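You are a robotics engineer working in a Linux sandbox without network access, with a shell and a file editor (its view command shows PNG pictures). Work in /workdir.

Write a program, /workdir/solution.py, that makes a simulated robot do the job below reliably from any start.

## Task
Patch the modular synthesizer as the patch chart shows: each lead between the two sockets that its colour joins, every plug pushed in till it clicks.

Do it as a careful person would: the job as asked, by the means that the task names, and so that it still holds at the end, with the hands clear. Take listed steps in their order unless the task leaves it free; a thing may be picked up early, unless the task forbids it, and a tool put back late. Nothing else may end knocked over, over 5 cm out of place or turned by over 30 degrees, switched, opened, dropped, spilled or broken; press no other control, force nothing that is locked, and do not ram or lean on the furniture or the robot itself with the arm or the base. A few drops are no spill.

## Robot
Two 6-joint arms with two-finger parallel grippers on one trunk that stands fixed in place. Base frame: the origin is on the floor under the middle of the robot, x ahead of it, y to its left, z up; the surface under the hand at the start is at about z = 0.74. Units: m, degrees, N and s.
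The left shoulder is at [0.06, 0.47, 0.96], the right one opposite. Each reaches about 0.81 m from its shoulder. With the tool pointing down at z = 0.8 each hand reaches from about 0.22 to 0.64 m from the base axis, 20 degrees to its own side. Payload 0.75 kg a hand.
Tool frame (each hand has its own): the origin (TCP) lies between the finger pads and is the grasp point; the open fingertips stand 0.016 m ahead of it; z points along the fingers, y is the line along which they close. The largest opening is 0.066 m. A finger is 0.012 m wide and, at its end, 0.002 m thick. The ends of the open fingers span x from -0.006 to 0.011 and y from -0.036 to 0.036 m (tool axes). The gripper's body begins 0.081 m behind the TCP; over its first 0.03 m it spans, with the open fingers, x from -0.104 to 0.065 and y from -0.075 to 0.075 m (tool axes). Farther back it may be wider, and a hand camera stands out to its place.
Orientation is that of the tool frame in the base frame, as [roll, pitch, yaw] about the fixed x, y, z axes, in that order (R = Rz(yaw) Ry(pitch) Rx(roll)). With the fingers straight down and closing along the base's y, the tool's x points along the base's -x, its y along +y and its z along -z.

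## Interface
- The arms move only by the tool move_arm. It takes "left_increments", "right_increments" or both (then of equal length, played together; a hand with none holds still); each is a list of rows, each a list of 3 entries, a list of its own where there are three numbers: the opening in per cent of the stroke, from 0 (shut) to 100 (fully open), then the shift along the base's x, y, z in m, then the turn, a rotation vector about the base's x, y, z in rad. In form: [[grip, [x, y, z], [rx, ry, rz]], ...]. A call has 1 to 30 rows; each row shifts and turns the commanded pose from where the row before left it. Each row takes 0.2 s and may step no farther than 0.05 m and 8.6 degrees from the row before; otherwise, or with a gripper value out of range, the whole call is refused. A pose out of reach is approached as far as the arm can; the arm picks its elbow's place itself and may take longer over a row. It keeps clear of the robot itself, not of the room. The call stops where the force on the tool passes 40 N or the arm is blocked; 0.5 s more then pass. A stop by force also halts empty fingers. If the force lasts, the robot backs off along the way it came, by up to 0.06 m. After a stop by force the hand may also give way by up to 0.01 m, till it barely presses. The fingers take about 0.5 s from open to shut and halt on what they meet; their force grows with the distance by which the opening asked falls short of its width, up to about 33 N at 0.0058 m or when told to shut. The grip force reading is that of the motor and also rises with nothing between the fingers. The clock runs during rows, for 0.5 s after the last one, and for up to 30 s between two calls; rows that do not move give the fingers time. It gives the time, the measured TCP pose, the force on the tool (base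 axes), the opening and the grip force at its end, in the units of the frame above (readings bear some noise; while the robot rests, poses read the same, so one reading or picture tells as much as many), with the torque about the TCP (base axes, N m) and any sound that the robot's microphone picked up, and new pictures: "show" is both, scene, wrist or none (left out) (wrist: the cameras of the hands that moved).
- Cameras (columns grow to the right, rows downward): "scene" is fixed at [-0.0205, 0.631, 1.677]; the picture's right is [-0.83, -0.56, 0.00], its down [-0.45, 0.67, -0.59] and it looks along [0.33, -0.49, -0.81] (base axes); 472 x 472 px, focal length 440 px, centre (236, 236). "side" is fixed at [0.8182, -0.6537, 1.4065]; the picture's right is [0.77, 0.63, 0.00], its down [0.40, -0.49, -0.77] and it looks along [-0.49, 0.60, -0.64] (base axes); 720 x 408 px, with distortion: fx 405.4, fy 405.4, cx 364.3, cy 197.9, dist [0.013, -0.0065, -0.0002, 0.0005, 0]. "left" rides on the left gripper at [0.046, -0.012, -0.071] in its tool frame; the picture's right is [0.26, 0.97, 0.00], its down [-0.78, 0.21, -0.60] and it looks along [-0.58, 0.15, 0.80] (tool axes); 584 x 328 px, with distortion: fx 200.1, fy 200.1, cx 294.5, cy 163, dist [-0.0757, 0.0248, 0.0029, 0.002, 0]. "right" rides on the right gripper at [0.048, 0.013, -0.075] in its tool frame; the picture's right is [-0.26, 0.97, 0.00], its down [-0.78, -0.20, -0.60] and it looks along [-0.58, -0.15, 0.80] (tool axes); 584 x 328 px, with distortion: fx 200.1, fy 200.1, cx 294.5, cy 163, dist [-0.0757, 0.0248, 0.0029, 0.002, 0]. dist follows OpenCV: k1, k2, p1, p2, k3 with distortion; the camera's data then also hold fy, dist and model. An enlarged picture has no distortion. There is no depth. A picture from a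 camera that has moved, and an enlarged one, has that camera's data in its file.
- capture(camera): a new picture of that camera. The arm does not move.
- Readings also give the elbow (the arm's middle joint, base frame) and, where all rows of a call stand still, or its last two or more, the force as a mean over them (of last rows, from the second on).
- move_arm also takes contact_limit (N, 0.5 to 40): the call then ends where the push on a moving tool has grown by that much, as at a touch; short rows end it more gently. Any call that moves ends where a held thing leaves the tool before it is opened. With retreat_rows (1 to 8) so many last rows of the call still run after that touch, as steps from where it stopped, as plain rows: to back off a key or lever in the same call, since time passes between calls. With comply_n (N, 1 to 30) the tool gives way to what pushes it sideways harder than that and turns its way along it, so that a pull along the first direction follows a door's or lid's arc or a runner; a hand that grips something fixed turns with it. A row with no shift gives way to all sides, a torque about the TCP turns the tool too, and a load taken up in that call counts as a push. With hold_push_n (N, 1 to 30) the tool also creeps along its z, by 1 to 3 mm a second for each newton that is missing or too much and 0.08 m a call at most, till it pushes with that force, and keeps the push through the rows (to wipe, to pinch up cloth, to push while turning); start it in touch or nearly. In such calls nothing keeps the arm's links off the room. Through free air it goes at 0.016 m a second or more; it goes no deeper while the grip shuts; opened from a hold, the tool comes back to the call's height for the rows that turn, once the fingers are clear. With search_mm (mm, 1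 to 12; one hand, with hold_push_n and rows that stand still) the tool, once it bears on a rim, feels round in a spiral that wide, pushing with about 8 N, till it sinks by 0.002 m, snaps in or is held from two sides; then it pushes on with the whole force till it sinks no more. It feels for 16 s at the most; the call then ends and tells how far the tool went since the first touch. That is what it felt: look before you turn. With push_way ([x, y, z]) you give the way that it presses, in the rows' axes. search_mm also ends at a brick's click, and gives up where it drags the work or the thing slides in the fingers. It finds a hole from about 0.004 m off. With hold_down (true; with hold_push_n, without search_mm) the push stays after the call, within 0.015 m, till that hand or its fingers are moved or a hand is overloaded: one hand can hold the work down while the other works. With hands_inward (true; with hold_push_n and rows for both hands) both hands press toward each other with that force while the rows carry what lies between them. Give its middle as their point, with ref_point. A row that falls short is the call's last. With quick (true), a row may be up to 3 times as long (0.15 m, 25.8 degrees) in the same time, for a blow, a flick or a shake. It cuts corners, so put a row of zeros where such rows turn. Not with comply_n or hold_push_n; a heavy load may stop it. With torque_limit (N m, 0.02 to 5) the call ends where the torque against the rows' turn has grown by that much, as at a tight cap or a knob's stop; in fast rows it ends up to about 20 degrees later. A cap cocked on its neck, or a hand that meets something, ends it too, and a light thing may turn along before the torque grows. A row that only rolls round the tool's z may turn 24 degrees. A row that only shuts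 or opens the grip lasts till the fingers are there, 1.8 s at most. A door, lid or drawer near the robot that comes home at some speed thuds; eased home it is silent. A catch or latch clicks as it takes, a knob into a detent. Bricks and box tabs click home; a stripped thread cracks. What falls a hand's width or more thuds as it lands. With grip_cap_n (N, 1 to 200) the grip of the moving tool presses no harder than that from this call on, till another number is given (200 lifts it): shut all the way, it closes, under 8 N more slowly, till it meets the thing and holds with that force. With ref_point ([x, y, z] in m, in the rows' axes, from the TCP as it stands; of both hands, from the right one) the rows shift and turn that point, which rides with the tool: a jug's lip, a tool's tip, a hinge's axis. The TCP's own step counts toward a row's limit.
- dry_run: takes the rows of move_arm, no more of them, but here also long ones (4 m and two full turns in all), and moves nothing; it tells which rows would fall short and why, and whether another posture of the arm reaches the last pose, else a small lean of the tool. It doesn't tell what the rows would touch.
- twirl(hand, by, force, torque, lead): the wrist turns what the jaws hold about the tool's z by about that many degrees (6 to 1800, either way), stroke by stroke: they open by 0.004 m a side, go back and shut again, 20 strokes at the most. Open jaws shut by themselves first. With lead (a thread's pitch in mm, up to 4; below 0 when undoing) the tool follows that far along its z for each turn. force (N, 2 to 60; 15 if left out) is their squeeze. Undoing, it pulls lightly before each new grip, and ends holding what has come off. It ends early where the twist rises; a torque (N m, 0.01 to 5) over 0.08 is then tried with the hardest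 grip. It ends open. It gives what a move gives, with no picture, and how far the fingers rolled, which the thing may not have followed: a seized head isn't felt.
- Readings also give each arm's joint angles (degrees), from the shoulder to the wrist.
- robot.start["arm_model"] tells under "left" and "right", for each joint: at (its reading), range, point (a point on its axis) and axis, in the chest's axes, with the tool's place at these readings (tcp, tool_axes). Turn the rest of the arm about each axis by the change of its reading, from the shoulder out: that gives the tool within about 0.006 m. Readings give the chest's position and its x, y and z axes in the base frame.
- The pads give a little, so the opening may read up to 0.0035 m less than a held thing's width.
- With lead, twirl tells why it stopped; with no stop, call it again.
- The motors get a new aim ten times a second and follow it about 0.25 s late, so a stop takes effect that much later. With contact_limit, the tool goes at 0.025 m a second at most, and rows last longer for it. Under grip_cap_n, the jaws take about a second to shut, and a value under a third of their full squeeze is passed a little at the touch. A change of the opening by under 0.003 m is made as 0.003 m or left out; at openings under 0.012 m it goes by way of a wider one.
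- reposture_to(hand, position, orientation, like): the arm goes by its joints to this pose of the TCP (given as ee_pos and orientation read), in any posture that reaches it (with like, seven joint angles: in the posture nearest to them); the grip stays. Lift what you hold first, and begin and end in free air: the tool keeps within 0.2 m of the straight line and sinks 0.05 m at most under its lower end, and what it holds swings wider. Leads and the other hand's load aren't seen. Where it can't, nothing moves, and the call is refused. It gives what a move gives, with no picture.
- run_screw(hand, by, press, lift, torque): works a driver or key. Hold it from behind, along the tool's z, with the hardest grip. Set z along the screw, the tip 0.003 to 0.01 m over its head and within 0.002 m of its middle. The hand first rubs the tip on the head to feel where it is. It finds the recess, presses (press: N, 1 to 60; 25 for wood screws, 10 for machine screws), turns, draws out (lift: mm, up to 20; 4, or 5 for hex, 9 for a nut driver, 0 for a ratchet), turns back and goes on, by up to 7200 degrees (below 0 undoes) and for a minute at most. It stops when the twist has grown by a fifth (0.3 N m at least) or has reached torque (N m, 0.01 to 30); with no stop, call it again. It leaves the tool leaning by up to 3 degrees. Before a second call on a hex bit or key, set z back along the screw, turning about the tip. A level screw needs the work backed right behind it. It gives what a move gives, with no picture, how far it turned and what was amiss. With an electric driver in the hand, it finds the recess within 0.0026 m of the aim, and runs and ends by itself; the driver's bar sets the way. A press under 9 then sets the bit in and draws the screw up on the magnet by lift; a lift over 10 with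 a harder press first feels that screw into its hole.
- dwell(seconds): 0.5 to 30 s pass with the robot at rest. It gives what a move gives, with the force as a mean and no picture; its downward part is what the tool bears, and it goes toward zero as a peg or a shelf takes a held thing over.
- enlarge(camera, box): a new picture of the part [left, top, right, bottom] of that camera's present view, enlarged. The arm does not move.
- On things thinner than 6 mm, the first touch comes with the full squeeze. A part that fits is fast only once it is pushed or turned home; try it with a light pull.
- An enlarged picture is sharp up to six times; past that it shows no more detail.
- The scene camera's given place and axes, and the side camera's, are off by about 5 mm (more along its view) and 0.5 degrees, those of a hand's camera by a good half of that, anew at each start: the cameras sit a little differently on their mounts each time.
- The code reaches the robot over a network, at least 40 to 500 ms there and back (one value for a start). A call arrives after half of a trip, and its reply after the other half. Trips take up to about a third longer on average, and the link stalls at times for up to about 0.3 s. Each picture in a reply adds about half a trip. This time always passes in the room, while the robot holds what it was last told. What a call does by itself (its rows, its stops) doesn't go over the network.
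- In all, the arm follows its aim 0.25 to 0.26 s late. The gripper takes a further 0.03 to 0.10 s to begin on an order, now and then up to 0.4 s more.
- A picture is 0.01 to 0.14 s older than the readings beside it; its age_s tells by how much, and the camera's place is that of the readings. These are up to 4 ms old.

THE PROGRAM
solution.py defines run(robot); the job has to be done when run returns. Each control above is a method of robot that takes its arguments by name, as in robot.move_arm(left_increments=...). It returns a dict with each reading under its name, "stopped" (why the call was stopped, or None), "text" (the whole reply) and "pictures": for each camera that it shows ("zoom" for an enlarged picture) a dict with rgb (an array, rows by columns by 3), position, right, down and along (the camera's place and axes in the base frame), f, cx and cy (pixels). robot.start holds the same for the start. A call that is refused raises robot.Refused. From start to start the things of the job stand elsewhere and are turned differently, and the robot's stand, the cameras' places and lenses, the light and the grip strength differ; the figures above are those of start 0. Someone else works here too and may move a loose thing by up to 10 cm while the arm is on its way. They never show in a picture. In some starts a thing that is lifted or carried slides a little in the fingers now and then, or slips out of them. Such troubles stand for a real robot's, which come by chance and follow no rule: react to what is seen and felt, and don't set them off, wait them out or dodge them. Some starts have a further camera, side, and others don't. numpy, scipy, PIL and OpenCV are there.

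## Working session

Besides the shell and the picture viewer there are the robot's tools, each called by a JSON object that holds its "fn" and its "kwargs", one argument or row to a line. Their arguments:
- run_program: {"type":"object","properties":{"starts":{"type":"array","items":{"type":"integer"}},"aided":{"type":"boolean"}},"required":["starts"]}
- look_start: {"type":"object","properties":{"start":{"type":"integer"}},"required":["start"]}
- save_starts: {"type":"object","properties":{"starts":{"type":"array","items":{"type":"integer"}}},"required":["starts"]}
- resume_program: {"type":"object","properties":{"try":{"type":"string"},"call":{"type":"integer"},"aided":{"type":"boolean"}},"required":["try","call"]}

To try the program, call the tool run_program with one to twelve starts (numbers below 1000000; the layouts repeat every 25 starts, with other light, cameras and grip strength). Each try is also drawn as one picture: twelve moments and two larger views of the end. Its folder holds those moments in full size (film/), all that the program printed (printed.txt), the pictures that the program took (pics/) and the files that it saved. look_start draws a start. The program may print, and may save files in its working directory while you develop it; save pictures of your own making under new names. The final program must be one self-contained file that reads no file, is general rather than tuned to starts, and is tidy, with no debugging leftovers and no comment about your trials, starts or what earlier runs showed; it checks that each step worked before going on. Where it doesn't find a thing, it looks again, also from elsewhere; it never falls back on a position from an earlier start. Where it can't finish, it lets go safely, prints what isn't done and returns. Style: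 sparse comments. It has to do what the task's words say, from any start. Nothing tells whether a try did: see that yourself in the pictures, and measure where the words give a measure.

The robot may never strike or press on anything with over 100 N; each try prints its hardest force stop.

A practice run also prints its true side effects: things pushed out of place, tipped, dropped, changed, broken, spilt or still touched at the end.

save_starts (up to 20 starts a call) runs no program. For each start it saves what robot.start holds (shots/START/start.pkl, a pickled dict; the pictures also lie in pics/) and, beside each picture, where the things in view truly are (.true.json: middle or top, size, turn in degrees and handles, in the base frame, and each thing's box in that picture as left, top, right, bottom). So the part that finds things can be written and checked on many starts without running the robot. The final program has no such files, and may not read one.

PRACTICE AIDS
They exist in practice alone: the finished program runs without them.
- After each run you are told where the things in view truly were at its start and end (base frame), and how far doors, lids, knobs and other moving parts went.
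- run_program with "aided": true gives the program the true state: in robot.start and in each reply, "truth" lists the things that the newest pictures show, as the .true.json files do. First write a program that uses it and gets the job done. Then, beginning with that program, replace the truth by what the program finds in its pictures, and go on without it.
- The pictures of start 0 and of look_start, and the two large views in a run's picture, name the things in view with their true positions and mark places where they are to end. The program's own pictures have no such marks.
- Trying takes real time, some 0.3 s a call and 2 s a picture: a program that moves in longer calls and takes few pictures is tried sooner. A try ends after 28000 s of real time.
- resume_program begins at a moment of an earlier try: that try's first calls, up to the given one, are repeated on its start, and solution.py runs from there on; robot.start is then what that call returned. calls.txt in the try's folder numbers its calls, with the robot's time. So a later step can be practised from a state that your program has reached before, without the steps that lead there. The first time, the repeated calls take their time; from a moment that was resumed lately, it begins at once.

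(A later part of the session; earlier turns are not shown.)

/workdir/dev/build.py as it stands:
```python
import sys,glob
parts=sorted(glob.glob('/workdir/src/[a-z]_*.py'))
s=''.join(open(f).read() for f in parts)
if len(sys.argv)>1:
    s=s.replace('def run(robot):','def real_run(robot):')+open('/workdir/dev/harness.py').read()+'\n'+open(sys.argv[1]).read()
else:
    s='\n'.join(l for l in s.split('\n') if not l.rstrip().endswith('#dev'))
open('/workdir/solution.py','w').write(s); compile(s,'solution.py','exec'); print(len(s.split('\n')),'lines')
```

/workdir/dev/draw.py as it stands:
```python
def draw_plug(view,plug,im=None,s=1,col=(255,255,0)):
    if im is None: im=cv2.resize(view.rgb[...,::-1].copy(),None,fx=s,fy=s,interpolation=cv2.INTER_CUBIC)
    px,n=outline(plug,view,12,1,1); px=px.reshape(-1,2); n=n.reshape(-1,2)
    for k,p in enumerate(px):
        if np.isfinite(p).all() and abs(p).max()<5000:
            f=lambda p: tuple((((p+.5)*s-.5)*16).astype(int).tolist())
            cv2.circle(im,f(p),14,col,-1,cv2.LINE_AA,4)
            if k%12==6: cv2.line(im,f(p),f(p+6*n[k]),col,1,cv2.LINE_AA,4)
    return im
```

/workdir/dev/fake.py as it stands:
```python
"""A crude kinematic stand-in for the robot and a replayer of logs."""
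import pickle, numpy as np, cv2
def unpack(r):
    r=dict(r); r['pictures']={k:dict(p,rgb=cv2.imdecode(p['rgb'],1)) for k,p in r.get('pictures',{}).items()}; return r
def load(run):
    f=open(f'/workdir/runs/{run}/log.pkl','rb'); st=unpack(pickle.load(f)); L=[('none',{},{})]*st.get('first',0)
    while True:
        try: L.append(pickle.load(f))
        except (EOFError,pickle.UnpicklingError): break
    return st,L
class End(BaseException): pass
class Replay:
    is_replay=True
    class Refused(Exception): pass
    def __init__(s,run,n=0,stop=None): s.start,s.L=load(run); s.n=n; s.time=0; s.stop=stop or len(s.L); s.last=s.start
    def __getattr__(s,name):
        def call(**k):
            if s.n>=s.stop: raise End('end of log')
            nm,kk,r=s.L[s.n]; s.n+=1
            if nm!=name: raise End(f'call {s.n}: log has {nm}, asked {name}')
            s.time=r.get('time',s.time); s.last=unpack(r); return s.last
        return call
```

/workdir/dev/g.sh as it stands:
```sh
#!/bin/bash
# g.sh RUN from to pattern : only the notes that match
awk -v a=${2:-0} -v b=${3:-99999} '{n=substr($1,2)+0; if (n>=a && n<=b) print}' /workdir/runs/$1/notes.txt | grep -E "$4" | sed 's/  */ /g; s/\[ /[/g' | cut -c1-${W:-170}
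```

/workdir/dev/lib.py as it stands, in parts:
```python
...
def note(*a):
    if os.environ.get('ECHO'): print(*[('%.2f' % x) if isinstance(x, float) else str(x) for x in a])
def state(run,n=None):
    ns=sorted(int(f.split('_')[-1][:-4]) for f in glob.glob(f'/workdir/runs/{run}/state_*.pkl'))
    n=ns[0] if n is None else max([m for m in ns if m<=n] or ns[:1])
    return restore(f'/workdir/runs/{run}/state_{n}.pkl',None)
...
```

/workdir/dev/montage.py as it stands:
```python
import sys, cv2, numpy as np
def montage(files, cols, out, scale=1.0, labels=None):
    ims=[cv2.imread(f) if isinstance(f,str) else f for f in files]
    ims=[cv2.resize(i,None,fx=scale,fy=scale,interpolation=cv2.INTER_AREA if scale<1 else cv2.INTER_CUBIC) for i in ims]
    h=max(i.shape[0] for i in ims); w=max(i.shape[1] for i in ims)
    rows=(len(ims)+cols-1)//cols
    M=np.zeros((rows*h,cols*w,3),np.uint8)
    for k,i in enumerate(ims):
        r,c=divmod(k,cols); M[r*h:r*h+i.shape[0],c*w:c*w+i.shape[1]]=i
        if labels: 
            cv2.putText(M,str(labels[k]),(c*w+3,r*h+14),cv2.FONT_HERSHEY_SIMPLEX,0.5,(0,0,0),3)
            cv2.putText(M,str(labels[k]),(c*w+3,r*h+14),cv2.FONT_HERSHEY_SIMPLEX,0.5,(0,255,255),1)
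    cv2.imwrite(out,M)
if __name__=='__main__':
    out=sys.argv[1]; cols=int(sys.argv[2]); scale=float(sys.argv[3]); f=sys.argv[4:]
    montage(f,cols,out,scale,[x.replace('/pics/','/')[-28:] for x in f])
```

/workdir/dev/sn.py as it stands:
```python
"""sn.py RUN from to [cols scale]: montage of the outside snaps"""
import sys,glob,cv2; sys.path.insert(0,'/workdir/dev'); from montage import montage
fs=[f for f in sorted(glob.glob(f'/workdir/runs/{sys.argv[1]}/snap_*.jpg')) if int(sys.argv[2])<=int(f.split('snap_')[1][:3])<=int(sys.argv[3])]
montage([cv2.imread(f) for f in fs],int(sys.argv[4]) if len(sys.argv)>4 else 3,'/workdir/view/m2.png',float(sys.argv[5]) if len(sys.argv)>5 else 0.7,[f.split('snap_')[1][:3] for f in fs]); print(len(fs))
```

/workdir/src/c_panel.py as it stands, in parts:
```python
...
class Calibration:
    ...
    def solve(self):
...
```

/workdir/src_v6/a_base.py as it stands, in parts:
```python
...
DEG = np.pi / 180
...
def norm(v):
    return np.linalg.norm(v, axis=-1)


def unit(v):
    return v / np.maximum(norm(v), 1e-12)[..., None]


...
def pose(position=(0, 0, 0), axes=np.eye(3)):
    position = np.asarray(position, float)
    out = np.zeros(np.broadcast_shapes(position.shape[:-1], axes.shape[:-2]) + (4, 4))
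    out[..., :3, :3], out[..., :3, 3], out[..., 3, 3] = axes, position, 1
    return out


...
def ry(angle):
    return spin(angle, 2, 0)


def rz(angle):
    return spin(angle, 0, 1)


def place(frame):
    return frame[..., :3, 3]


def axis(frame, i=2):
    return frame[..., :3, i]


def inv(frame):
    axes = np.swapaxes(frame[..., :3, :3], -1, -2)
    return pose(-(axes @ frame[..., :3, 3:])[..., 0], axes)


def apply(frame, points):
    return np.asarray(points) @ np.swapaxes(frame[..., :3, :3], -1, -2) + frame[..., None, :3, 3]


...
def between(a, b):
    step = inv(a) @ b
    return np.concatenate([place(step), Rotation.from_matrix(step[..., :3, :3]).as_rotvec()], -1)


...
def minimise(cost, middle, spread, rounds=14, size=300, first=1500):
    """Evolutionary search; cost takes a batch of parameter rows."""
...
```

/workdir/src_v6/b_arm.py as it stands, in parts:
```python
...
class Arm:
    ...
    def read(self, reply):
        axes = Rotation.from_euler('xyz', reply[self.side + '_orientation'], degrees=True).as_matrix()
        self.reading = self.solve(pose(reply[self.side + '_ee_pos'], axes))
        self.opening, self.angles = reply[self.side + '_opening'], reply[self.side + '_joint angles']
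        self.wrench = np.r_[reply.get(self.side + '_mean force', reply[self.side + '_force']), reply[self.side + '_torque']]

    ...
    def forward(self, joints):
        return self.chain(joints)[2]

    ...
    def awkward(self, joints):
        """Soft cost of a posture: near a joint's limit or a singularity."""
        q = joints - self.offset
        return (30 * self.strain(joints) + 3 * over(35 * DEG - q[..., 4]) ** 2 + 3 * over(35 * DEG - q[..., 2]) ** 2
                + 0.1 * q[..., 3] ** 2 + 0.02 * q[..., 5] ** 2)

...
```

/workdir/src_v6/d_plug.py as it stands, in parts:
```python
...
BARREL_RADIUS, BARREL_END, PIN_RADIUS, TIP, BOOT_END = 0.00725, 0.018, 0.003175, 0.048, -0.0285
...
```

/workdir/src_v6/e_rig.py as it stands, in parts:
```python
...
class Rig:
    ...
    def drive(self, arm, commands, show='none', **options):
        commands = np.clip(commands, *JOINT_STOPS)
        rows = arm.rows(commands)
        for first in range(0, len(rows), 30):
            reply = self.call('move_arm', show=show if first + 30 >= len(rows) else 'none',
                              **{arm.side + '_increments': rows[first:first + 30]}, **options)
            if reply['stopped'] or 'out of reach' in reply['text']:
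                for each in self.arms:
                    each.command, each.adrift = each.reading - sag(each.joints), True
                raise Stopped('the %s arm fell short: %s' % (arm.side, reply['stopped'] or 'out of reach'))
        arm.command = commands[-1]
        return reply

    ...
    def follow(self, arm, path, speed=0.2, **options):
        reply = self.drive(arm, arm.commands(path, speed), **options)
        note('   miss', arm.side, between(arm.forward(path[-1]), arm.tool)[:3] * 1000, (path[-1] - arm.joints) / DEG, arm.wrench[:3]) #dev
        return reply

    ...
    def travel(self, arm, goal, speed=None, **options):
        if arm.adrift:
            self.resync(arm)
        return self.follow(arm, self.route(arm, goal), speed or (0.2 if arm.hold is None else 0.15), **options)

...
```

```bash
cd /workdir/dev; for s in 6 31 56 81 106 7 32 57 82 107; do echo "== $s $(W=220 ./g.sh 023_start$s 0 9999 'VAR|gripped|feet'| sed "s/ *\[[0-9]* [0-9]*s\] //" | tr '\n' ' ')"; W=220 ./g.sh 023_start$s 0 9999 'PULL' | sed "s/.*PULL//; s/[],[]//g" | awk -v t=$((s/50%2)) '{printf "%d:%d ", $(1+t), $(4+t)}'; echo;  W=220 ./g.sh 023_start$s 0 9999 'END|TROUBLE|Error' | sed "s/ *\[[0-9]* [0-9]*s\] //; s/[',()]//g" ; done | cut -c1-300
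```

```text
== 6 VAR 0 2 feet [6.22 293.37 98.79 356.57] gripped right 13.30 [-20.22 -0.86 15.5 ] 

== 31 VAR 1 2 feet [38.06 256.95 55.87 315.09] gripped right 13.80 [-17.32 -2.01 17.92] 

== 56 VAR 2 2 feet [7.33 294.14 100.04 357.82] gripped right 6.70 [-22.79 -3.26 17.6 ] 
999:-11 1002:-15 1004:-18 1013:-18 1014:-22 1019:-23 1021:-24 1025:-28 1028:-28 1032:-30 
TROUBLE the right arm fell short: stopped in row 7 right hand: the arm was blocked; the commanded pose is now the measured one
== 81 VAR 3 2 feet [40.22 254.1 54.77 312.29] gripped right 7.00 [-21.82 -0. 17.34] 

TROUBLE the right arm fell short: stopped in row 15 right hand: the force on the tool passed its limit at 40 N the readings are from after the stop; the commanded pose is now the measured one
== 106 VAR 4 2 feet [5.6 290.7 98.49 353.77] gripped right 6.90 [-20.78 -1.89 17.55] 
1019:-14 1042:-19 1053:-26 
TROUBLE the right arm fell short: stopped in row 5 right hand: the arm was blocked; the commanded pose is now the measured one
== 7 VAR 0 1 feet [76.46 300.2 9.51 304.16] gripped right 6.70 [-19.78 -2.38 18.83] 
1017:-13 1043:-16 1065:-19 1072:-28 
TROUBLE the right arm fell short: stopped in row 8 right hand: the arm was blocked; the commanded pose is now the measured one
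== 32 VAR 1 1 feet [77.63 295.61 8.05 300.07] gripped right 13.20 [-20.17 -1.81 18.64] 

== 57 VAR 2 2 feet [78.51 296.11 9.96 300.28] gripped right 7.00 [-22.3 -1.67 19.24] 
1002:-10 1006:-14 1011:-12 1015:-13 1018:-15 1028:-14 1033:-16 1043:-16 1048:-17 1053:-16 1053:-19 1058:-20 1062:-19 1063:-21 1068:-23 1070:-23 1072:-28 1074:-32 
TROUBLE the right arm fell short: stopped in row 5 right hand: the arm was blocked; the commanded pose is now the measured one
== 82 VAR 3 1 feet [79.14 294.36 7.86 298.48] gripped right 6.40 [-20.18 -0.86 18.45] 
1001:-8 1005:-13 1010:-14 1013:-14 1023:-14 1031:-16 1038:-14 1041:-19 1044:-22 1046:-22 1050:-24 1052:-24 1057:-28 1058:-29 
TROUBLE the right arm fell short: stopped in row 7 right hand: the arm was blocked; the commanded pose is now the measured one
== 107 VAR 4 2 feet [77.74 297.95 8.81 301.77] gripped right 6.20 [-19.72 -2.11 19.28] 

TROUBLE the right arm fell short: stopped in row 6 right hand: the arm was blocked; the commanded pose is now the measured one
```

```bash
cd /workdir/dev; export OMP_NUM_THREADS=1; cat > q2.py <<'E'
from lib import *
for run,last in (('022_start31',0),('023_start57',5),('023_start56',4),('023_start7',3),('023_start106',3),('023_start107',2)):
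    J=state(run); arm=J.right; st,L=load(run); n0=sorted(int(f.split('_')[-1][:-4]) for f in glob.glob(f'/workdir/runs/{run}/state_*.pkl'))[0]
    cmd=arm.forward(arm.command); out=[]
    for i,(n,k,r) in enumerate(L,1):
        if i<=n0 or n!='move_arm': continue
        rows=k['right_increments']
        if r['stopped']: rows=rows[:int(r['stopped'].split('row ')[1].split()[0])]
        for g,s,t in rows: cmd=pose(place(cmd)+s,Rotation.from_rotvec(t).as_matrix()@cmd[:3,:3])
        arm.read(r); q=arm.solve(cmd); e=between(arm.forward(arm.reading),cmd)
        out.append(f"{i} q {(arm.reading/DEG).round()} err {((q-arm.reading)/DEG).round(1)} {norm(e[:3])*1000:.0f}mm {norm(e[3:])/DEG:.1f}deg F {arm.wrench[:3].round()} {'STOP' if r['stopped'] else ''}")
    print(run); print('\n'.join(out[-last:] if last else out[-14:-2:2]).replace('. ',' ').replace('  ',' '))
E
python3 q2.py
```

```text
022_start31
52 q [ 68 56 36 -71 103 84.] err [-0.2 -5.4 0.2 -3.2 -0.1 0.5] 58mm 6.6deg F [ 4 10 -16.] 
58 q [ 68 56 37 -72 103 85.] err [-0.4 -6.4 -0.6 -4.5 -0.1 0.3] 75mm 8.6deg F [ 1  5 -25.] 
63 q [ 68 56 36 -73 104 83.] err [-0.4 -6.9 -0.9 -4.7 -0.2 0.3] 82mm 9.4deg F [ 3 10 -26.] 
67 q [ 68 56 34 -74 104 82.] err [-0.1 -5.9 -0.8 -4.7 -0.4 0.2] 72mm 8.4deg F [ 1  4 -25.] 
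71 q [ 68 56 31 -74 105 78.] err [-0.1 -5.7 -0.6 -4.8 -0.4 0.3] 70mm 8.3deg F [ -1 -2 -25.] 
75 q [ 68 56 25 -76 106 74.] err [-0.1 -4.8 0.3 -3.9 -0.5 0.6] 56mm 6.6deg F [ -3 -5 -21.] 
023_start57
50 q [  3  48  69  98  96 -111.] err [-0.1 -5.9 -1.8 2.7 1.1 0.6] 69mm 7.8deg F [ 19  1 -23.] 
52 q [  3  48  69  98  96 -111.] err [-0.2 -6.2 -1.9 2.8 1.1 0.5] 73mm 8.4deg F [ 21  1 -24.] 
54 q [  3  48  68  98  96 -110.] err [-0.1 -6.8 -2.1 3.6 1.3 0.5] 82mm 9.5deg F [ 21  1 -29.] 
56 q [  3  48  68  98  96 -110.] err [-0.2 -7.4 -2.3 4.2 1.4 0.6] 89mm 10.3deg F [ 20  1 -32.] 
58 q [  4  48  68  98  96 -110.] err [-0.5 -8 -2.6 5.4 1.9 0.8] 101mm 11.7deg F [ 1 0 -5.] STOP
023_start56
46 q [ 71 49 73 -96 92 119.] err [ 0.2 -6.8 -1.7 -3.4 1 -0.4] 78mm 9.0deg F [ 4 12 -28.] 
48 q [ 72 49 73 -97 92 118.] err [ 0.1 -7.1 -1.6 -3.1 0.9 -0.5] 80mm 9.0deg F [ 4 13 -28.] 
50 q [ 71 49 72 -97 92 118.] err [ 0.2 -7.8 -1.7 -3.7 1 -0.3] 88mm 10.1deg F [ 4 12 -30.] 
52 q [ 72 49 72 -96 92 118.] err [-0.7 -8.1 -1.7 -4.7 1.3 -0.7] 95mm 10.5deg F [-1 -2 -4.] STOP
023_start7
43 q [  3  47  67  92  94 -106.] err [ 0.2 -4.4 -2.1 2.6 0.9 0.7] 57mm 6.5deg F [ 4  0 -20.] 
45 q [  3  47  65  92  93 -102.] err [ 0.1 -6.6 -2.2 3.5 0.9 0.5] 80mm 9.1deg F [ 13  0 -29.] 
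47 q [ 3 47 64 91 93 -99.] err [ 0.1 -8.3 -2.7 5  1.1 1.1] 103mm 11.2deg F [-0 -0 -4.] STOP
023_start106
38 q [ 72 46 71 -90 89 111.] err [ 0.3 -4.4 -1.7 -2.8 0.8 -0.4] 56mm 6.4deg F [ 0  1 -19.] 
40 q [ 72 45 69 -90 89 106.] err [ 0.2 -6.6 -1.7 -3.6 0.7 -0.4] 78mm 8.7deg F [ 2  9 -27.] 
42 q [ 72 45 67 -88 89 102.] err [ 0.2 -8.6 -2.3 -5.2 0.7 -0.6] 104mm 11.6deg F [-0 -1 -4.] STOP
023_start107
34 q [  3  56  72  92  95 -118.] err [-0.3 -6.3 0  1.7 1.3 -0.2] 61mm 6.9deg F [ 24  2 -22.] 
36 q [  3  55  70  92  94 -114.] err [-0.2 -7.9 -1.2 2.3 1.3 0.6] 81mm 9.0deg F [ 3 1 -2.] STOP
```

```bash
cd /workdir/dev; for s in 56 106 7 57 82; do echo == $s; W=220 ./g.sh 023_start$s 0 9999 'PULL' | tail -4 | sed "s/.*PULL//; s/[,]//g"; done; python3 sn.py 022_start31 0 999 3 0.8; ls ../runs/022_start31/film | head -20
```

```text
== 56
 24 1021.83 [3.5 12.4 -24. ] 6.60 [[559 -90 748] [418 -74 1055] [558 -18 807]]
 28 1025.91 [4.1 11.9 -28. ] 6.60 [[554 -91 748] [419 -73 1060] [558 -18 807]]
 28 1028.60 [3.8 13. -28.5] 6.60 [[550 -93 748] [419 -72 1062] [558 -18 807]]
 32 1032.28 [4.2 12.4 -30.4] 6.60 [[547 -93 748] [420 -71 1066] [558 -18 807]]
== 106
 1019.15 [1. 0.8 -14.8] 6.90 [[559 -91 748] [422 -75 1050] [558 -18 807]]
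 1042.29 [0. 0.6 -19.4] 6.90 [[530 -98 748] [424 -72 1075] [558 -18 807]]
 1053.25 [1.7 9. -26.9] 6.90 [[522 -99 748] [426 -66 1083] [558 -18 807]]
== 7
 1017.89 [2.8 0.2 -13.7] 6.70 [[661 -143 748] [538 -236 1050] [525 -192 807]]
 1043.55 [1.4 0.7 -16.6] 6.70 [[637 -123 749] [541 -236 1075] [525 -192 807]]
 1065.00 [3.8 0.1 -19.8] 6.70 [[618 -126 750] [544 -235 1097] [525 -192 807]]
 1072.62 [13. 0.1 -28.9] 6.70 [[616 -131 750] [549 -234 1104] [525 -192 807]]
== 57
 24 1068.70 [19.1 1.2 -23.1] 6.70 [[617 -133 751] [542 -247 1102] [525 -192 807]]
 24 1070.40 [20.7 0.9 -23.6] 6.70 [[616 -134 750] [542 -247 1103] [525 -192 807]]
 28 1072.00 [21.1 0.6 -28.8] 6.70 [[616 -134 750] [543 -247 1105] [525 -192 807]]
 32 1074.79 [19.5 1.2 -32.4] 6.70 [[616 -134 750] [544 -246 1108] [525 -192 807]]
== 82
 24 1050.67 [14.9 0.2 -24.8] 6.30 [[635 -132 748] [541 -248 1085] [525 -192 807]]
 24 1052.88 [16.3 1.3 -24.9] 6.30 [[633 -132 749] [542 -248 1088] [525 -192 807]]
 28 1057.38 [18.6 2.2 -28.4] 6.30 [[629 -131 749] [543 -247 1092] [525 -192 807]]
 28 1058.28 [22.8 1.7 -29.4] 6.30 [[628 -131 750] [543 -247 1093] [525 -192 807]]
5
00_0s.png
01_13s.png
02_45s.png
03_72s.png
04_93s.png
05_112s.png
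06_141s.png
07_157s.png
08_167s.png
09_176s.png
10_188s.png
11_197s.png
```

```bash
cd /workdir/dev; cat resume.py; cat x13.py | head -30; ls ../runs/023_start57/state* ../runs/023_start56/state*; sed -n '44,50p' ../runs/023_start57/calls.txt | cut -c1-100
```

```text
"""python3 dev/resume.py RUN N [extra code]: build a solution that goes on from a checkpoint"""
import sys,os,glob,pickle
run,n=sys.argv[1],int(sys.argv[2]); body=sys.argv[3] if len(sys.argv)>3 else 'J.work()'
assert os.path.exists(f'/workdir/runs/{run}/state_{n}.pkl')
root=sorted(d for d in glob.glob('/workdir/runs/*_'+run.split('_')[1]) if os.path.exists(d+'/log.pkl') and not pickle.load(open(d+'/log.pkl','rb')).get('first') and len(pickle.load(open(d+'/log.pkl','rb'))['pictures'])>2)[0]
open('/tmp/xr.py','w').write(f"""FIRST={n}
CAMS={{k:dict(p,rgb=cv2.imdecode(p['rgb'],1)) for k,p in pickle.load(open('{root}/log.pkl','rb'))['pictures'].items()}}
def experiment(robot):
    J=restore('/workdir/runs/{run}/state_{n}.pkl',robot)
    {body}
""")
os.system('python3 /workdir/dev/build.py /tmp/xr.py')
TESTS={29:('orange',''),31:('blue',''),32:('red',''),25:('orange',''),38:('yellow',''),36:('green',''),41:('orange',''),45:('yellow',''),46:('orange',''),
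       27:('red','shoulder'),28:('blue','down'),30:('green','miss')}
def experiment(robot):
    global BARREL_FORCES, MOST_TROUBLES
    colour,kind=TESTS[int(os.getcwd().split('start')[-1])]; MOST_TROUBLES=3
    J=Job(robot); J.calibrate(); J.patch=J.read_chart()
    a=J.right
    for off in (0,0.01,0):
        before=a.tool; a.command=a.command+off*np.array([1,0,0,0,0,0]); J.resync(a); note('resync',between(before,a.tool)[:3]*1000,(a.command-a.reading+sag(a.joints))/DEG,robot.last['text'][-150:].replace('\n',' '))
    if kind=='shoulder': BARREL_FORCES=(7,12)
    if kind=='miss':
        real=J.line_up; count=[0]
        def wrong(arm,key):
            h,r,v=real(arm,key); count[0]+=1
            return (pose([0.003,0.003,0])@h if count[0]==1 else h),r,v
        J.line_up=wrong; globals()['checkpoint']=lambda j:0
    if kind=='down':
        J.colour=colour; J.step(J.patch[colour]); J.step(J.patch[colour]); J.put_down(next(x for x in J.arms if x.hold is not None)); snap(J,place(J.panel),0.5)
    J.patch_lead(colour); note('DONE',J.seated,J.unclicked); print('DONE',J.seated,J.unclicked,robot.time)
    for arm in J.arms: J.park(arm)
    J.look(J.left,place(J.panel),0.27)
../runs/023_start56/state_34.pkl
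../runs/023_start57/state_33.pkl
44 128.1 s move_arm
45 130.3 s move_arm
46 132.5 s move_arm
47 134.7 s move_arm
48 136.9 s move_arm
49 139.2 s move_arm
50 141.4 s move_arm
```

```bash
cd /workdir/dev; export OMP_NUM_THREADS=1; cat > u2.py <<'E'
def trial(J,robot):
    arm=J.right; foot=apply(J.panel,[[0.075,-0.18,-0.06]])[0]
    def truth():
        out={}
        for cam in ('scene','side'):
            if cam in _CAMS:
                for t in robot.capture(camera=cam)['truth']:
                    p=np.round(np.array(t.get('centre',[0,0,0]))*1000).astype(int).tolist()
                    if 'amplifier' in t['name'] or t['name']=='modular synthesizer' or 'red synthesizer plug' in t['name'] and p[2]<800: out[t['name'][:12]]=p
        return list(out.values())
    def plan(way,dist):
        def joints(x):
            return arm.solve(pose(foot+dist*way)@rz(x[...,0])@ry(x[...,1])@rz(x[...,2])@pose(-BOOT_END*Z)@inv(arm.hold))
        def cost(x):
            q=joints(x); plug=rz(x[...,0])@ry(x[...,1])
            return arm.awkward(q)+3*norm(axis(plug)-way)**2+0.1*abs(q-arm.joints).sum(-1)
        return joints(minimise(cost,[0,0,0],[np.pi,0.6,np.pi],size=150,first=800)[0])
    toward=unit((arm.shoulder-foot)*[1,1,0])
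    for tilt in (0,20):
        way=Z*np.cos(tilt*DEG)+toward*np.sin(tilt*DEG)
        try:
            J.travel(arm,plan(way,0.25),0.04); J.follow(arm,np.linspace(arm.joints,plan(way,0.34),6)[1:],0.02)
            note('TAUT',tilt,arm.joints/DEG,place(arm.tool)*1000,arm.wrench[:3],truth())
            for force in (20,25,30,30,30):
                r=robot.move_arm(right_increments=[[0,[0,0,0],[0,0,0]]]*15,hold_push_n=force,push_way=way.tolist(),hold_down=True)
                arm.read(r); note('PUSH',force,place(arm.tool)*1000,arm.wrench[:3],r['stopped'],truth())
                if r['stopped']: break
        except Failed as e: note('TROUBLE',e)
        robot.move_arm(right_increments=[[0,[0,0,-0.02],[0,0,0]]]*3); arm.read(robot.last); arm.adrift=True
E
python3 resume.py 023_start57 33 "exec(open('/workdir/dev/u2.py').read(),globals()); trial(J,robot)"
```

```text
1963 lines
```

{"fn": "resume_program", "kwargs": {
  "try": "023_start57",
  "call": 33,
  "aided": true
}}

```text
start 57: the program ran to its end; ended at 148 s after 25 calls; force stops 1, the hardest at 40 N; side effects: ms red lead b is still touched; picture: runs/024_start57/film.png
truly, at the start (base frame, m): red synthesizer lead middle [0.559, -0.203, 0.743]; red synthesizer plug middle [0.7, -0.25, 0.747], turned 63.0 degrees; red synthesizer plug middle [0.68, -0.29, 0.747], turned 63.0 degrees; yellow synthesizer lead middle [0.54, 0.215, 0.745]; yellow synthesizer plug middle [0.658, 0.302, 0.747], turned 114.0 degrees; yellow synthesizer plug middle [0.676, 0.261, 0.747], turned 114.0 degrees; blue synthesizer lead middle [0.318, -0.336, 0.742]; blue synthesizer plug middle [0.455, -0.395, 0.747], turned 59.0 degrees; blue synthesizer plug middle [0.432, -0.432, 0.747], turned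 59.0 degrees; green synthesizer lead middle [0.373, 0.435, 0.743]; green synthesizer plug middle [0.521, 0.438, 0.747], turned 83.0 degrees; green synthesizer plug middle [0.515, 0.394, 0.747], turned 83.0 degrees; orange synthesizer lead middle [0.345, 0.312, 0.743]; orange synthesizer plug middle [0.474, 0.239, 0.747], turned 52.0 degrees; orange synthesizer plug middle [0.447, 0.204, 0.747], turned 52.0 degrees; modular amplifier knob middle [0.525, -0.192, 0.807], turned to -0.0 degrees (shut -135.0, open 135.0)
truly, at the end (base frame, m): red synthesizer lead middle [0.317, -0.363, 1.159]; red synthesizer plug middle [0.336, -0.382, 0.91], turned -151.0 degrees; red synthesizer plug middle [0.293, -0.354, 1.411], turned 26.0 degrees; yellow synthesizer lead middle [0.54, 0.215, 0.745]; yellow synthesizer plug middle [0.658, 0.302, 0.747], turned 114.0 degrees; yellow synthesizer plug middle [0.676, 0.261, 0.747], turned 114.0 degrees; blue synthesizer lead middle [0.318, -0.336, 0.742]; blue synthesizer plug middle [0.455, -0.395, 0.747], turned 59.0 degrees; blue synthesizer plug middle [0.432, -0.432, 0.747], turned 59.0 degrees; green synthesizer lead middle [0.373, 0.435, 0.743]; green synthesizer plug middle [0.521, 0.438, 0.747], turned 83.0 degrees; green synthesizer plug middle [0.515, 0.394, 0.747], turned 83.0 degrees; orange synthesizer lead middle [0.345, 0.312, 0.743]; orange synthesizer plug middle [0.474, 0.239, 0.747], turned 52.0 degrees; orange synthesizer plug middle [0.447, 0.204, 0.747], turned 52.0 degrees
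truly, parts that move: modular amplifier knob turns from -135 (shut) to 135 (open) degrees: -0 at the start, -0 to -0 on the way, -0 at the end; modular oscillator knob turns from -135 (shut) to 135 (open) degrees: -0 at the start, -0 to -0 on the way, -0 at the end; modular envelope knob turns from -135 (shut) to 135 (open) degrees: -0 at the start, -0 to -0 on the way, -0 at the end; modular keys knob turns from -135 (shut) to 135 (open) degrees: -0 at the start, -0 to -0 on the way, -0 at the end
```

```bash
cd /workdir/dev; r=$(ls ../runs | tail -1); W=260 ./g.sh $r 0 9999 'TAUT|PUSH|TROUBLE|Error|#' | sed "s/[',]//g"
```

```text
[36 115s] # stopped in row 21 (right hand): the force on the tool passed its limit at 40 N (the readings are from after the stop); the commanded pose is now the measured one [stops so far: 1 the hardest at 40 N stopped in row 21 (right hand): the force on
[36 115s] TROUBLE the right arm fell short: stopped in row 21 (right hand): the force on the tool passed its limit at 40 N (the readings are from after the stop); the commanded pose is now the measured one
[37 116s] # None [stops so far: 1 the hardest at 40 N]
[39 121s] # None [stops so far: 1 the hardest at 40 N]
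[40 127s] # None [stops so far: 1 the hardest at 40 N]
[42 127s] TAUT 20 [53.6 41.76 84.78 -82.39 117.12 144.01] [414.13 -287.16 1044.84] [12.3 9.7 -20. ] [[607 -160 751] [517 -194 807]]
[43 131s] # None [stops so far: 1 the hardest at 40 N]
[45 131s] PUSH 20 [404.44 -289.54 1072.92] [11.19 9.42 -19.8 ] None [[552 -197 750] [461 -203 807]]
[46 135s] # None [stops so far: 1 the hardest at 40 N]
[48 135s] PUSH 25 [378.99 -295.73 1148.65] [5.51 8.19 -23.48] None [[426 -188 747] [387 -196 816]]
[49 139s] # None [stops so far: 1 the hardest at 40 N]
[51 139s] PUSH 30 [348.71 -309.86 1255.02] [2.76 4.18 -23.35] None []
[52 143s] # None [stops so far: 1 the hardest at 40 N]
[54 143s] PUSH 30 [324.62 -322.82 1340.53] [0.16 -0.2 -4.06] None []
[55 146s] # None [stops so far: 1 the hardest at 40 N]
[57 146s] PUSH 30 [296.04 -339.46 1428.76] [-0.48 -2.09 -4.74] None []
[58 148s] # None [stops so far: 1 the hardest at 40 N]
```

```bash
cd /workdir; ls; wc -l src/*; cat src/a_base.py src/b_arm.py | head -330
```

```text
dev
pics
runs
shots
solution.py
src
src_v1
src_v2
src_v3
src_v4
src_v5
src_v6
start0
view
  199 src/a_base.py
  127 src/b_arm.py
  206 src/c_panel.py
  202 src/d_plug.py
  337 src/e_rig.py
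  115 src/f_find.py
  297 src/g_hand.py
  384 src/h_job.py
 1867 total
"""Patch the modular synthesizer as its chart shows.

Both arms are first calibrated against the socket rings. A plug is then picked up by its pin, passed
to the other hand, which takes the barrel from behind, and pushed into its socket till it clicks.
"""
from contextlib import suppress

import cv2
import numpy as np
from scipy import ndimage
from scipy.optimize import least_squares
from scipy.spatial.transform import Rotation

X, Y, Z = np.eye(3)
DEG = np.pi / 180
random = np.random.default_rng(0)


class Failed(Exception):
    pass


class Unreachable(Failed):
    pass


class Stopped(Failed):
    pass


class GiveUp(Exception):
    pass


# ---------------------------------------------------------------- geometry (poses are 4 x 4, batched)

def norm(v):
    return np.linalg.norm(v, axis=-1)


def unit(v):
    return v / np.maximum(norm(v), 1e-12)[..., None]


def dot(a, b):
    return (a * b).sum(-1)


def over(x):
    return np.maximum(x, 0)


def vec(*parts):
    return np.stack(np.broadcast_arrays(*parts), -1).astype(float)


def pose(position=(0, 0, 0), axes=np.eye(3)):
    position = np.asarray(position, float)
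    out = np.zeros(np.broadcast_shapes(position.shape[:-1], axes.shape[:-2]) + (4, 4))
    out[..., :3, :3], out[..., :3, 3], out[..., 3, 3] = axes, position, 1
    return out


def spin(angle, i, j):
    out = pose(np.zeros(np.shape(angle) + (3,)))
    out[..., i, i] = out[..., j, j] = np.cos(angle)
    out[..., j, i], out[..., i, j] = np.sin(angle), -np.sin(angle)
    return out


def rx(angle):
    return spin(angle, 1, 2)


def ry(angle):
    return spin(angle, 2, 0)


def rz(angle):
    return spin(angle, 0, 1)


def place(frame):
    return frame[..., :3, 3]


def axis(frame, i=2):
    return frame[..., :3, i]


def inv(frame):
    axes = np.swapaxes(frame[..., :3, :3], -1, -2)
    return pose(-(axes @ frame[..., :3, 3:])[..., 0], axes)


def apply(frame, points):
    return np.asarray(points) @ np.swapaxes(frame[..., :3, :3], -1, -2) + frame[..., None, :3, 3]


def nudge(six):
    return pose(six[..., :3], Rotation.from_rotvec(six[..., 3:]).as_matrix())


def between(a, b):
    step = inv(a) @ b
    return np.concatenate([place(step), Rotation.from_matrix(step[..., :3, :3]).as_rotvec()], -1)


def turn_between(a, b):
    return Rotation.from_matrix(b[..., :3, :3] @ np.swapaxes(a[..., :3, :3], -1, -2)).as_rotvec()


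def facing(position, direction):
    """A pose with z along the direction and y level."""
    return (pose(position) @ rz(np.arctan2(direction[..., 1], direction[..., 0]))
            @ ry(np.arctan2(norm(direction[..., :2]), direction[..., 2])))


def box_distance(points, low, high):
    out = np.maximum(low - points, points - high)
    return norm(over(out)) + np.minimum(out.max(-1), 0)


def rod_distance(points, a, b):
    share = np.clip((points - a) @ (b - a) / dot(b - a, b - a), 0, 1)
    return norm(points - a - share[..., None] * (b - a))


def minimise(cost, middle, spread, rounds=14, size=300, first=1500):
    """Evolutionary search; cost takes a batch of parameter rows."""
    middle, spread = np.array(middle, float), np.array(spread, float)
    pool = np.vstack([middle, middle + spread * random.uniform(-1, 1, (first, len(middle)))])
    costs = cost(pool)
    for turn in range(rounds):
        keep = np.argsort(costs)[:max(size // (3 + turn), 12)]
        pool, costs = pool[keep], costs[keep]
        a, b, c = pool[random.integers(len(pool), size=(3, size))]
        young = a + (b - c) * random.uniform(0, 1, (size, 1))
        young += spread * random.normal(size=young.shape) * 0.12 * 0.7 ** turn
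        pool, costs = np.vstack([pool, young]), np.concatenate([costs, cost(young)])
    return pool[costs.argmin()], costs.min()


# ---------------------------------------------------------------- pictures

def camera_pose(picture):
    axes = np.stack([picture['right'], picture['down'], picture['along']], 1)
    return pose(picture['position'], Rotation.from_matrix(axes).as_matrix())


def sample(image, pixels):
    flat = np.nan_to_num(pixels, nan=-9).clip(-9, 9999).astype(np.float32).reshape(-1, pixels.shape[-2], 2)
    parts = [cv2.remap(image, part, None, cv2.INTER_LINEAR) for part in np.array_split(flat, len(flat) // 30000 + 1)]
    return np.concatenate(parts).reshape(pixels.shape[:-1] + image.shape[2:])


def blur(image, sigma):
    return cv2.GaussianBlur(image.astype(np.float32), (0, 0), sigma)


def chroma(rgb):
    """log(red / green) + i log(green / blue), with the camera's tone curve taken out."""
    rgb = rgb.astype(np.float32)
    return np.log((rgb + 4) / (315 - rgb)) @ np.complex64([1, 1j - 1, -1j])


class View:
    def __init__(self, picture, frame, cast=0):
        self.rgb, self.pose, self.cast = np.asarray(picture['rgb']), frame, cast
        self.f = np.array([picture['f'], picture.get('fy', picture['f'])], float)
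        self.centre = np.array([picture['cx'], picture['cy']], float)
        self.dist = np.array(picture.get('dist', np.zeros(5)), float)
        self.size = np.array(self.rgb.shape[1::-1])

    def project(self, points, frame=None):
        frame = self.pose if frame is None else frame
        local = (points - place(frame)) @ frame[:3, :3]
        flat = local[..., :2] / np.where(local[..., 2:] > 0.005, local[..., 2:], np.nan)
        if self.dist.any():
            k1, k2, p1, p2, k3 = self.dist
            x, y = flat[..., 0], flat[..., 1]
            r = x * x + y * y
            gain = 1 + r * (k1 + r * (k2 + r * k3)) + 2 * (p1 * y + p2 * x)
            flat = flat * gain[..., None] + r[..., None] * [p2, p1]
        return flat * self.f + self.centre

    def rays(self, pixels):
        flat = (np.reshape(pixels, (-1, 1, 2)) - self.centre) / self.f
        flat = cv2.undistortPointsIter(flat, np.eye(3), self.dist, None, None, (cv2.TERM_CRITERIA_COUNT, 25, 0))
        return unit(np.c_[flat[:, 0], np.ones(len(flat))] @ self.pose[:3, :3].T)

    def shows(self, points, border=0):
        pixels = self.project(points)
        return ((pixels >= border) & (pixels <= self.size - 1 - border)).all(-1)

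    def rectify(self, plane, half, step):
        """The picture laid on the x-y plane of a pose; returns it with each pixel's place in that plane."""
        grid = vec(*np.meshgrid(*(np.arange(-h, h, step) for h in half), indexing='ij'), 0)
        return sample(self.rgb, self.project(apply(plane, grid))), grid


# ---------------------------------------------------------------- the arms

UPPER_ARM, FOREARM, HAND = 0.3059, 0.3, 0.2
STROKE = 0.066
JOINT_LOW = np.array([-120, -60, 22, -150, 16, -166]) * DEG
JOINT_HIGH = np.array([120, 78, 155, 150, 118, 166]) * DEG
JOINT_STOPS = np.array([[-170, -90, 5, -172, 3, -172], [170, 80.5, 164, 172, 124.5, 172]]) * DEG
PLAY = np.array([0.17, 0.62, 0.43, 0.25, 0.1, 0.22]) * DEG
STIFFNESS = np.array([43, 235, 250, 40, 90, 20])

# Balls (x, y, z, radius) that cover the hand; a finger's y counts from its pad.
FINGER_BALLS = np.array([
    [0, 1, 13.5, 2], [7.5, 1, 14, 2], [3.5, 2, 9, 3], [-1, 3, 3, 4], [7, 3, 3, 4], [-3, 5, -5, 5], [7.5, 5.5, -5, 5.5],
    [-5, 7, -15, 6], [8, 9, -15, 7], [-8, 11, -30, 10], [12, 13, -30, 11], [-16, 14, -52, 14], [14, 16, -50, 15],
    [0, 15, -73, 22]]) / 1000
BODY_BALLS = np.array([
    [0, -56, -94, 27], [0, -20, -94, 27], [0, 20, -94, 27], [0, 56, -94, 27], [-87, 0, -125, 36], [-45, 0, -125, 26],
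    [0, 0, -130, 40], [0, 0, -168, 40], [0, 0, -205, 45]]) / 1000
CAMERA_BALL = np.array([53, 13, -87, 14]) / 1000
# The outline of a fingertip as the hand camera sees it.
FINGER_OUTLINE = np.array([[-15, 3.63, -25], [-1.2, -0.17, 15], [8.87, 0.09, 15.6], [14.6, 14.8, -15]]) / 1000


def sag(joints):
    """How far gravity pulls the joints off their command."""
    fore = joints[..., 1] + joints[..., 2]
    lever = np.sin(fore) + 0.3 * (np.sin(fore) * np.cos(joints[..., 4])
                                  + np.cos(fore) * np.cos(joints[..., 3]) * np.sin(joints[..., 4]))
    return vec(0, 0.62 * (1.6 * np.sin(joints[..., 1]) + lever), 0.48 * lever, 0, 0, 0) * DEG


class Arm:
    def __init__(self, start, side):
        self.side, self.sign = side, 1 if side == 'left' else -1
        self.shoulder = np.add(start['chest position'], start['arm_model'][side]['point'][1])
        self.offset = np.zeros(6)
        self.read(start)
        self.mount = self.given_mount = inv(self.tool) @ camera_pose(start['pictures'][side])
        self.lens = View(start['pictures'][side], self.mount)
        self.command = self.reading - sag(self.joints)
        self.grip, self.cast, self.adrift = STROKE, 0, False
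        # The held plug's pose in the tool's frame, and whether the last look failed to confirm it.
        self.hold, self.unsure = None, False

    def read(self, reply):
        axes = Rotation.from_euler('xyz', reply[self.side + '_orientation'], degrees=True).as_matrix()
        self.reading = self.solve(pose(reply[self.side + '_ee_pos'], axes))
        self.opening, self.angles = reply[self.side + '_opening'], reply[self.side + '_joint angles']
        self.wrench = np.r_[reply.get(self.side + '_mean force', reply[self.side + '_force']), reply[self.side + '_torque']]

    @property
    def joints(self):
        return self.reading + self.offset

    @property
    def tool(self):
        return self.forward(self.joints)

    def chain(self, joints):
        q = np.moveaxis(joints, -1, 0)
        elbow = pose(self.shoulder) @ rz(q[0]) @ ry(q[1]) @ pose(UPPER_ARM * Z)
        wrist = elbow @ ry(q[2]) @ pose(FOREARM * Z)
        return elbow, wrist, wrist @ rz(q[3]) @ ry(q[4]) @ rz(q[5]) @ pose(HAND * Z)

    def forward(self, joints):
        return self.chain(joints)[2]

    def solve(self, tool):
        wrist = place(tool) - HAND * axis(tool) - self.shoulder
        waist = np.arctan2(wrist[..., 1], wrist[..., 0])
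        bend = (dot(wrist, wrist) - UPPER_ARM ** 2 - FOREARM ** 2) / (2 * UPPER_ARM * FOREARM)
        elbow = np.arccos(np.clip(bend, -1, 1))
        lift = (np.arctan2(norm(wrist[..., :2]), wrist[..., 2])
                - np.arctan2(FOREARM * np.sin(elbow), UPPER_ARM + FOREARM * np.cos(elbow)))
        w = ry(-lift - elbow) @ rz(-waist) @ tool
        # Out of reach shows as a negative elbow angle.
        return vec(waist, lift, elbow - over(bend - 1), np.arctan2(w[..., 1, 2], w[..., 0, 2]),
                   np.arccos(np.clip(w[..., 2, 2], -1, 1)), np.arctan2(w[..., 2, 1], -w[..., 2, 0]))

    def strain(self, joints):
        """Zero inside the joints' working range."""
        reading = joints - self.offset
        return (over(JOINT_LOW - reading) + over(reading - JOINT_HIGH)).sum(-1)

    def awkward(self, joints):
        """Soft cost of a posture: near a joint's limit or a singularity."""
        q = joints - self.offset
        return (30 * self.strain(joints) + 3 * over(35 * DEG - q[..., 4]) ** 2 + 3 * over(35 * DEG - q[..., 2]) ** 2
                + 0.1 * q[..., 3] ** 2 + 0.02 * q[..., 5] ** 2)

    def balls(self, joints, opening):
        elbow, wrist, tool = self.chain(joints)
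        finger = FINGER_BALLS + [0, opening / 2, 0, 0]
        hand = np.vstack([finger, finger * [1, -1, 1, 1], CAMERA_BALL * [1, -self.sign, 1, 1], BODY_BALLS])
        links = [apply(end, np.outer([0, -0.06, -0.12, -0.18, -0.24], Z)) for end in (wrist, elbow)]
        return np.concatenate([apply(tool, hand[:, :3])] + links, -2), np.r_[hand[:, 3], np.full(10, 0.045)]

    def yielding(self, joints, wrench):
        """How far the command must lie beyond the joints for the tool to exert a force and torque."""
        tool, moved = self.forward(joints), self.forward(joints + 1e-5 * np.eye(6))
        return wrench @ np.c_[place(moved) - place(tool), turn_between(tool, moved)].T / 1e-5 / STIFFNESS

    def commands(self, path, speed):
        """One command a row for a path of true joint angles, allowing for sag and for the play in the joints."""
        readings = np.vstack([self.reading, path - self.offset])
        lead = self.command - self.reading + sag(self.joints)
        slack = np.clip(lead, -PLAY, PLAY)
        rest = np.clip(lead - slack, -0.3 * PLAY, 0.3 * PLAY)
        commands = [self.command]
        for before, now in zip(readings, readings[1:]):
            way = np.clip((now - before) / (0.03 * DEG), -1, 1)
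            slack = np.where(way * slack > 0.7 * PLAY * abs(way), slack,
                             slack + abs(way) * (0.8 * PLAY * np.sign(way) - slack))
            commands.append(now - sag(now + self.offset) + slack + rest)
        commands = np.array(commands)
        poses = self.forward(commands)
        steps = between(poses[:-1], poses[1:])
        clock = np.r_[0, np.cumsum(np.maximum(norm(steps[:, :3]) / (0.2 * speed), norm(steps[:, 3:]) / 0.125))]
        ticks = np.linspace(0, clock[-1], int(clock[-1] * 1.1) + 2)[1:]
        return vec(*(np.interp(np.r_[ticks, clock[-1]], clock, joint) for joint in commands.T))

    def rows(self, commands):
        poses = self.forward(np.vstack([self.command, commands]))
        return [[float(100 * self.grip / STROKE), shift.tolist(), turn.tolist()]
                for shift, turn in zip(np.diff(place(poses), axis=0), turn_between(poses[:-1], poses[1:]))]
```

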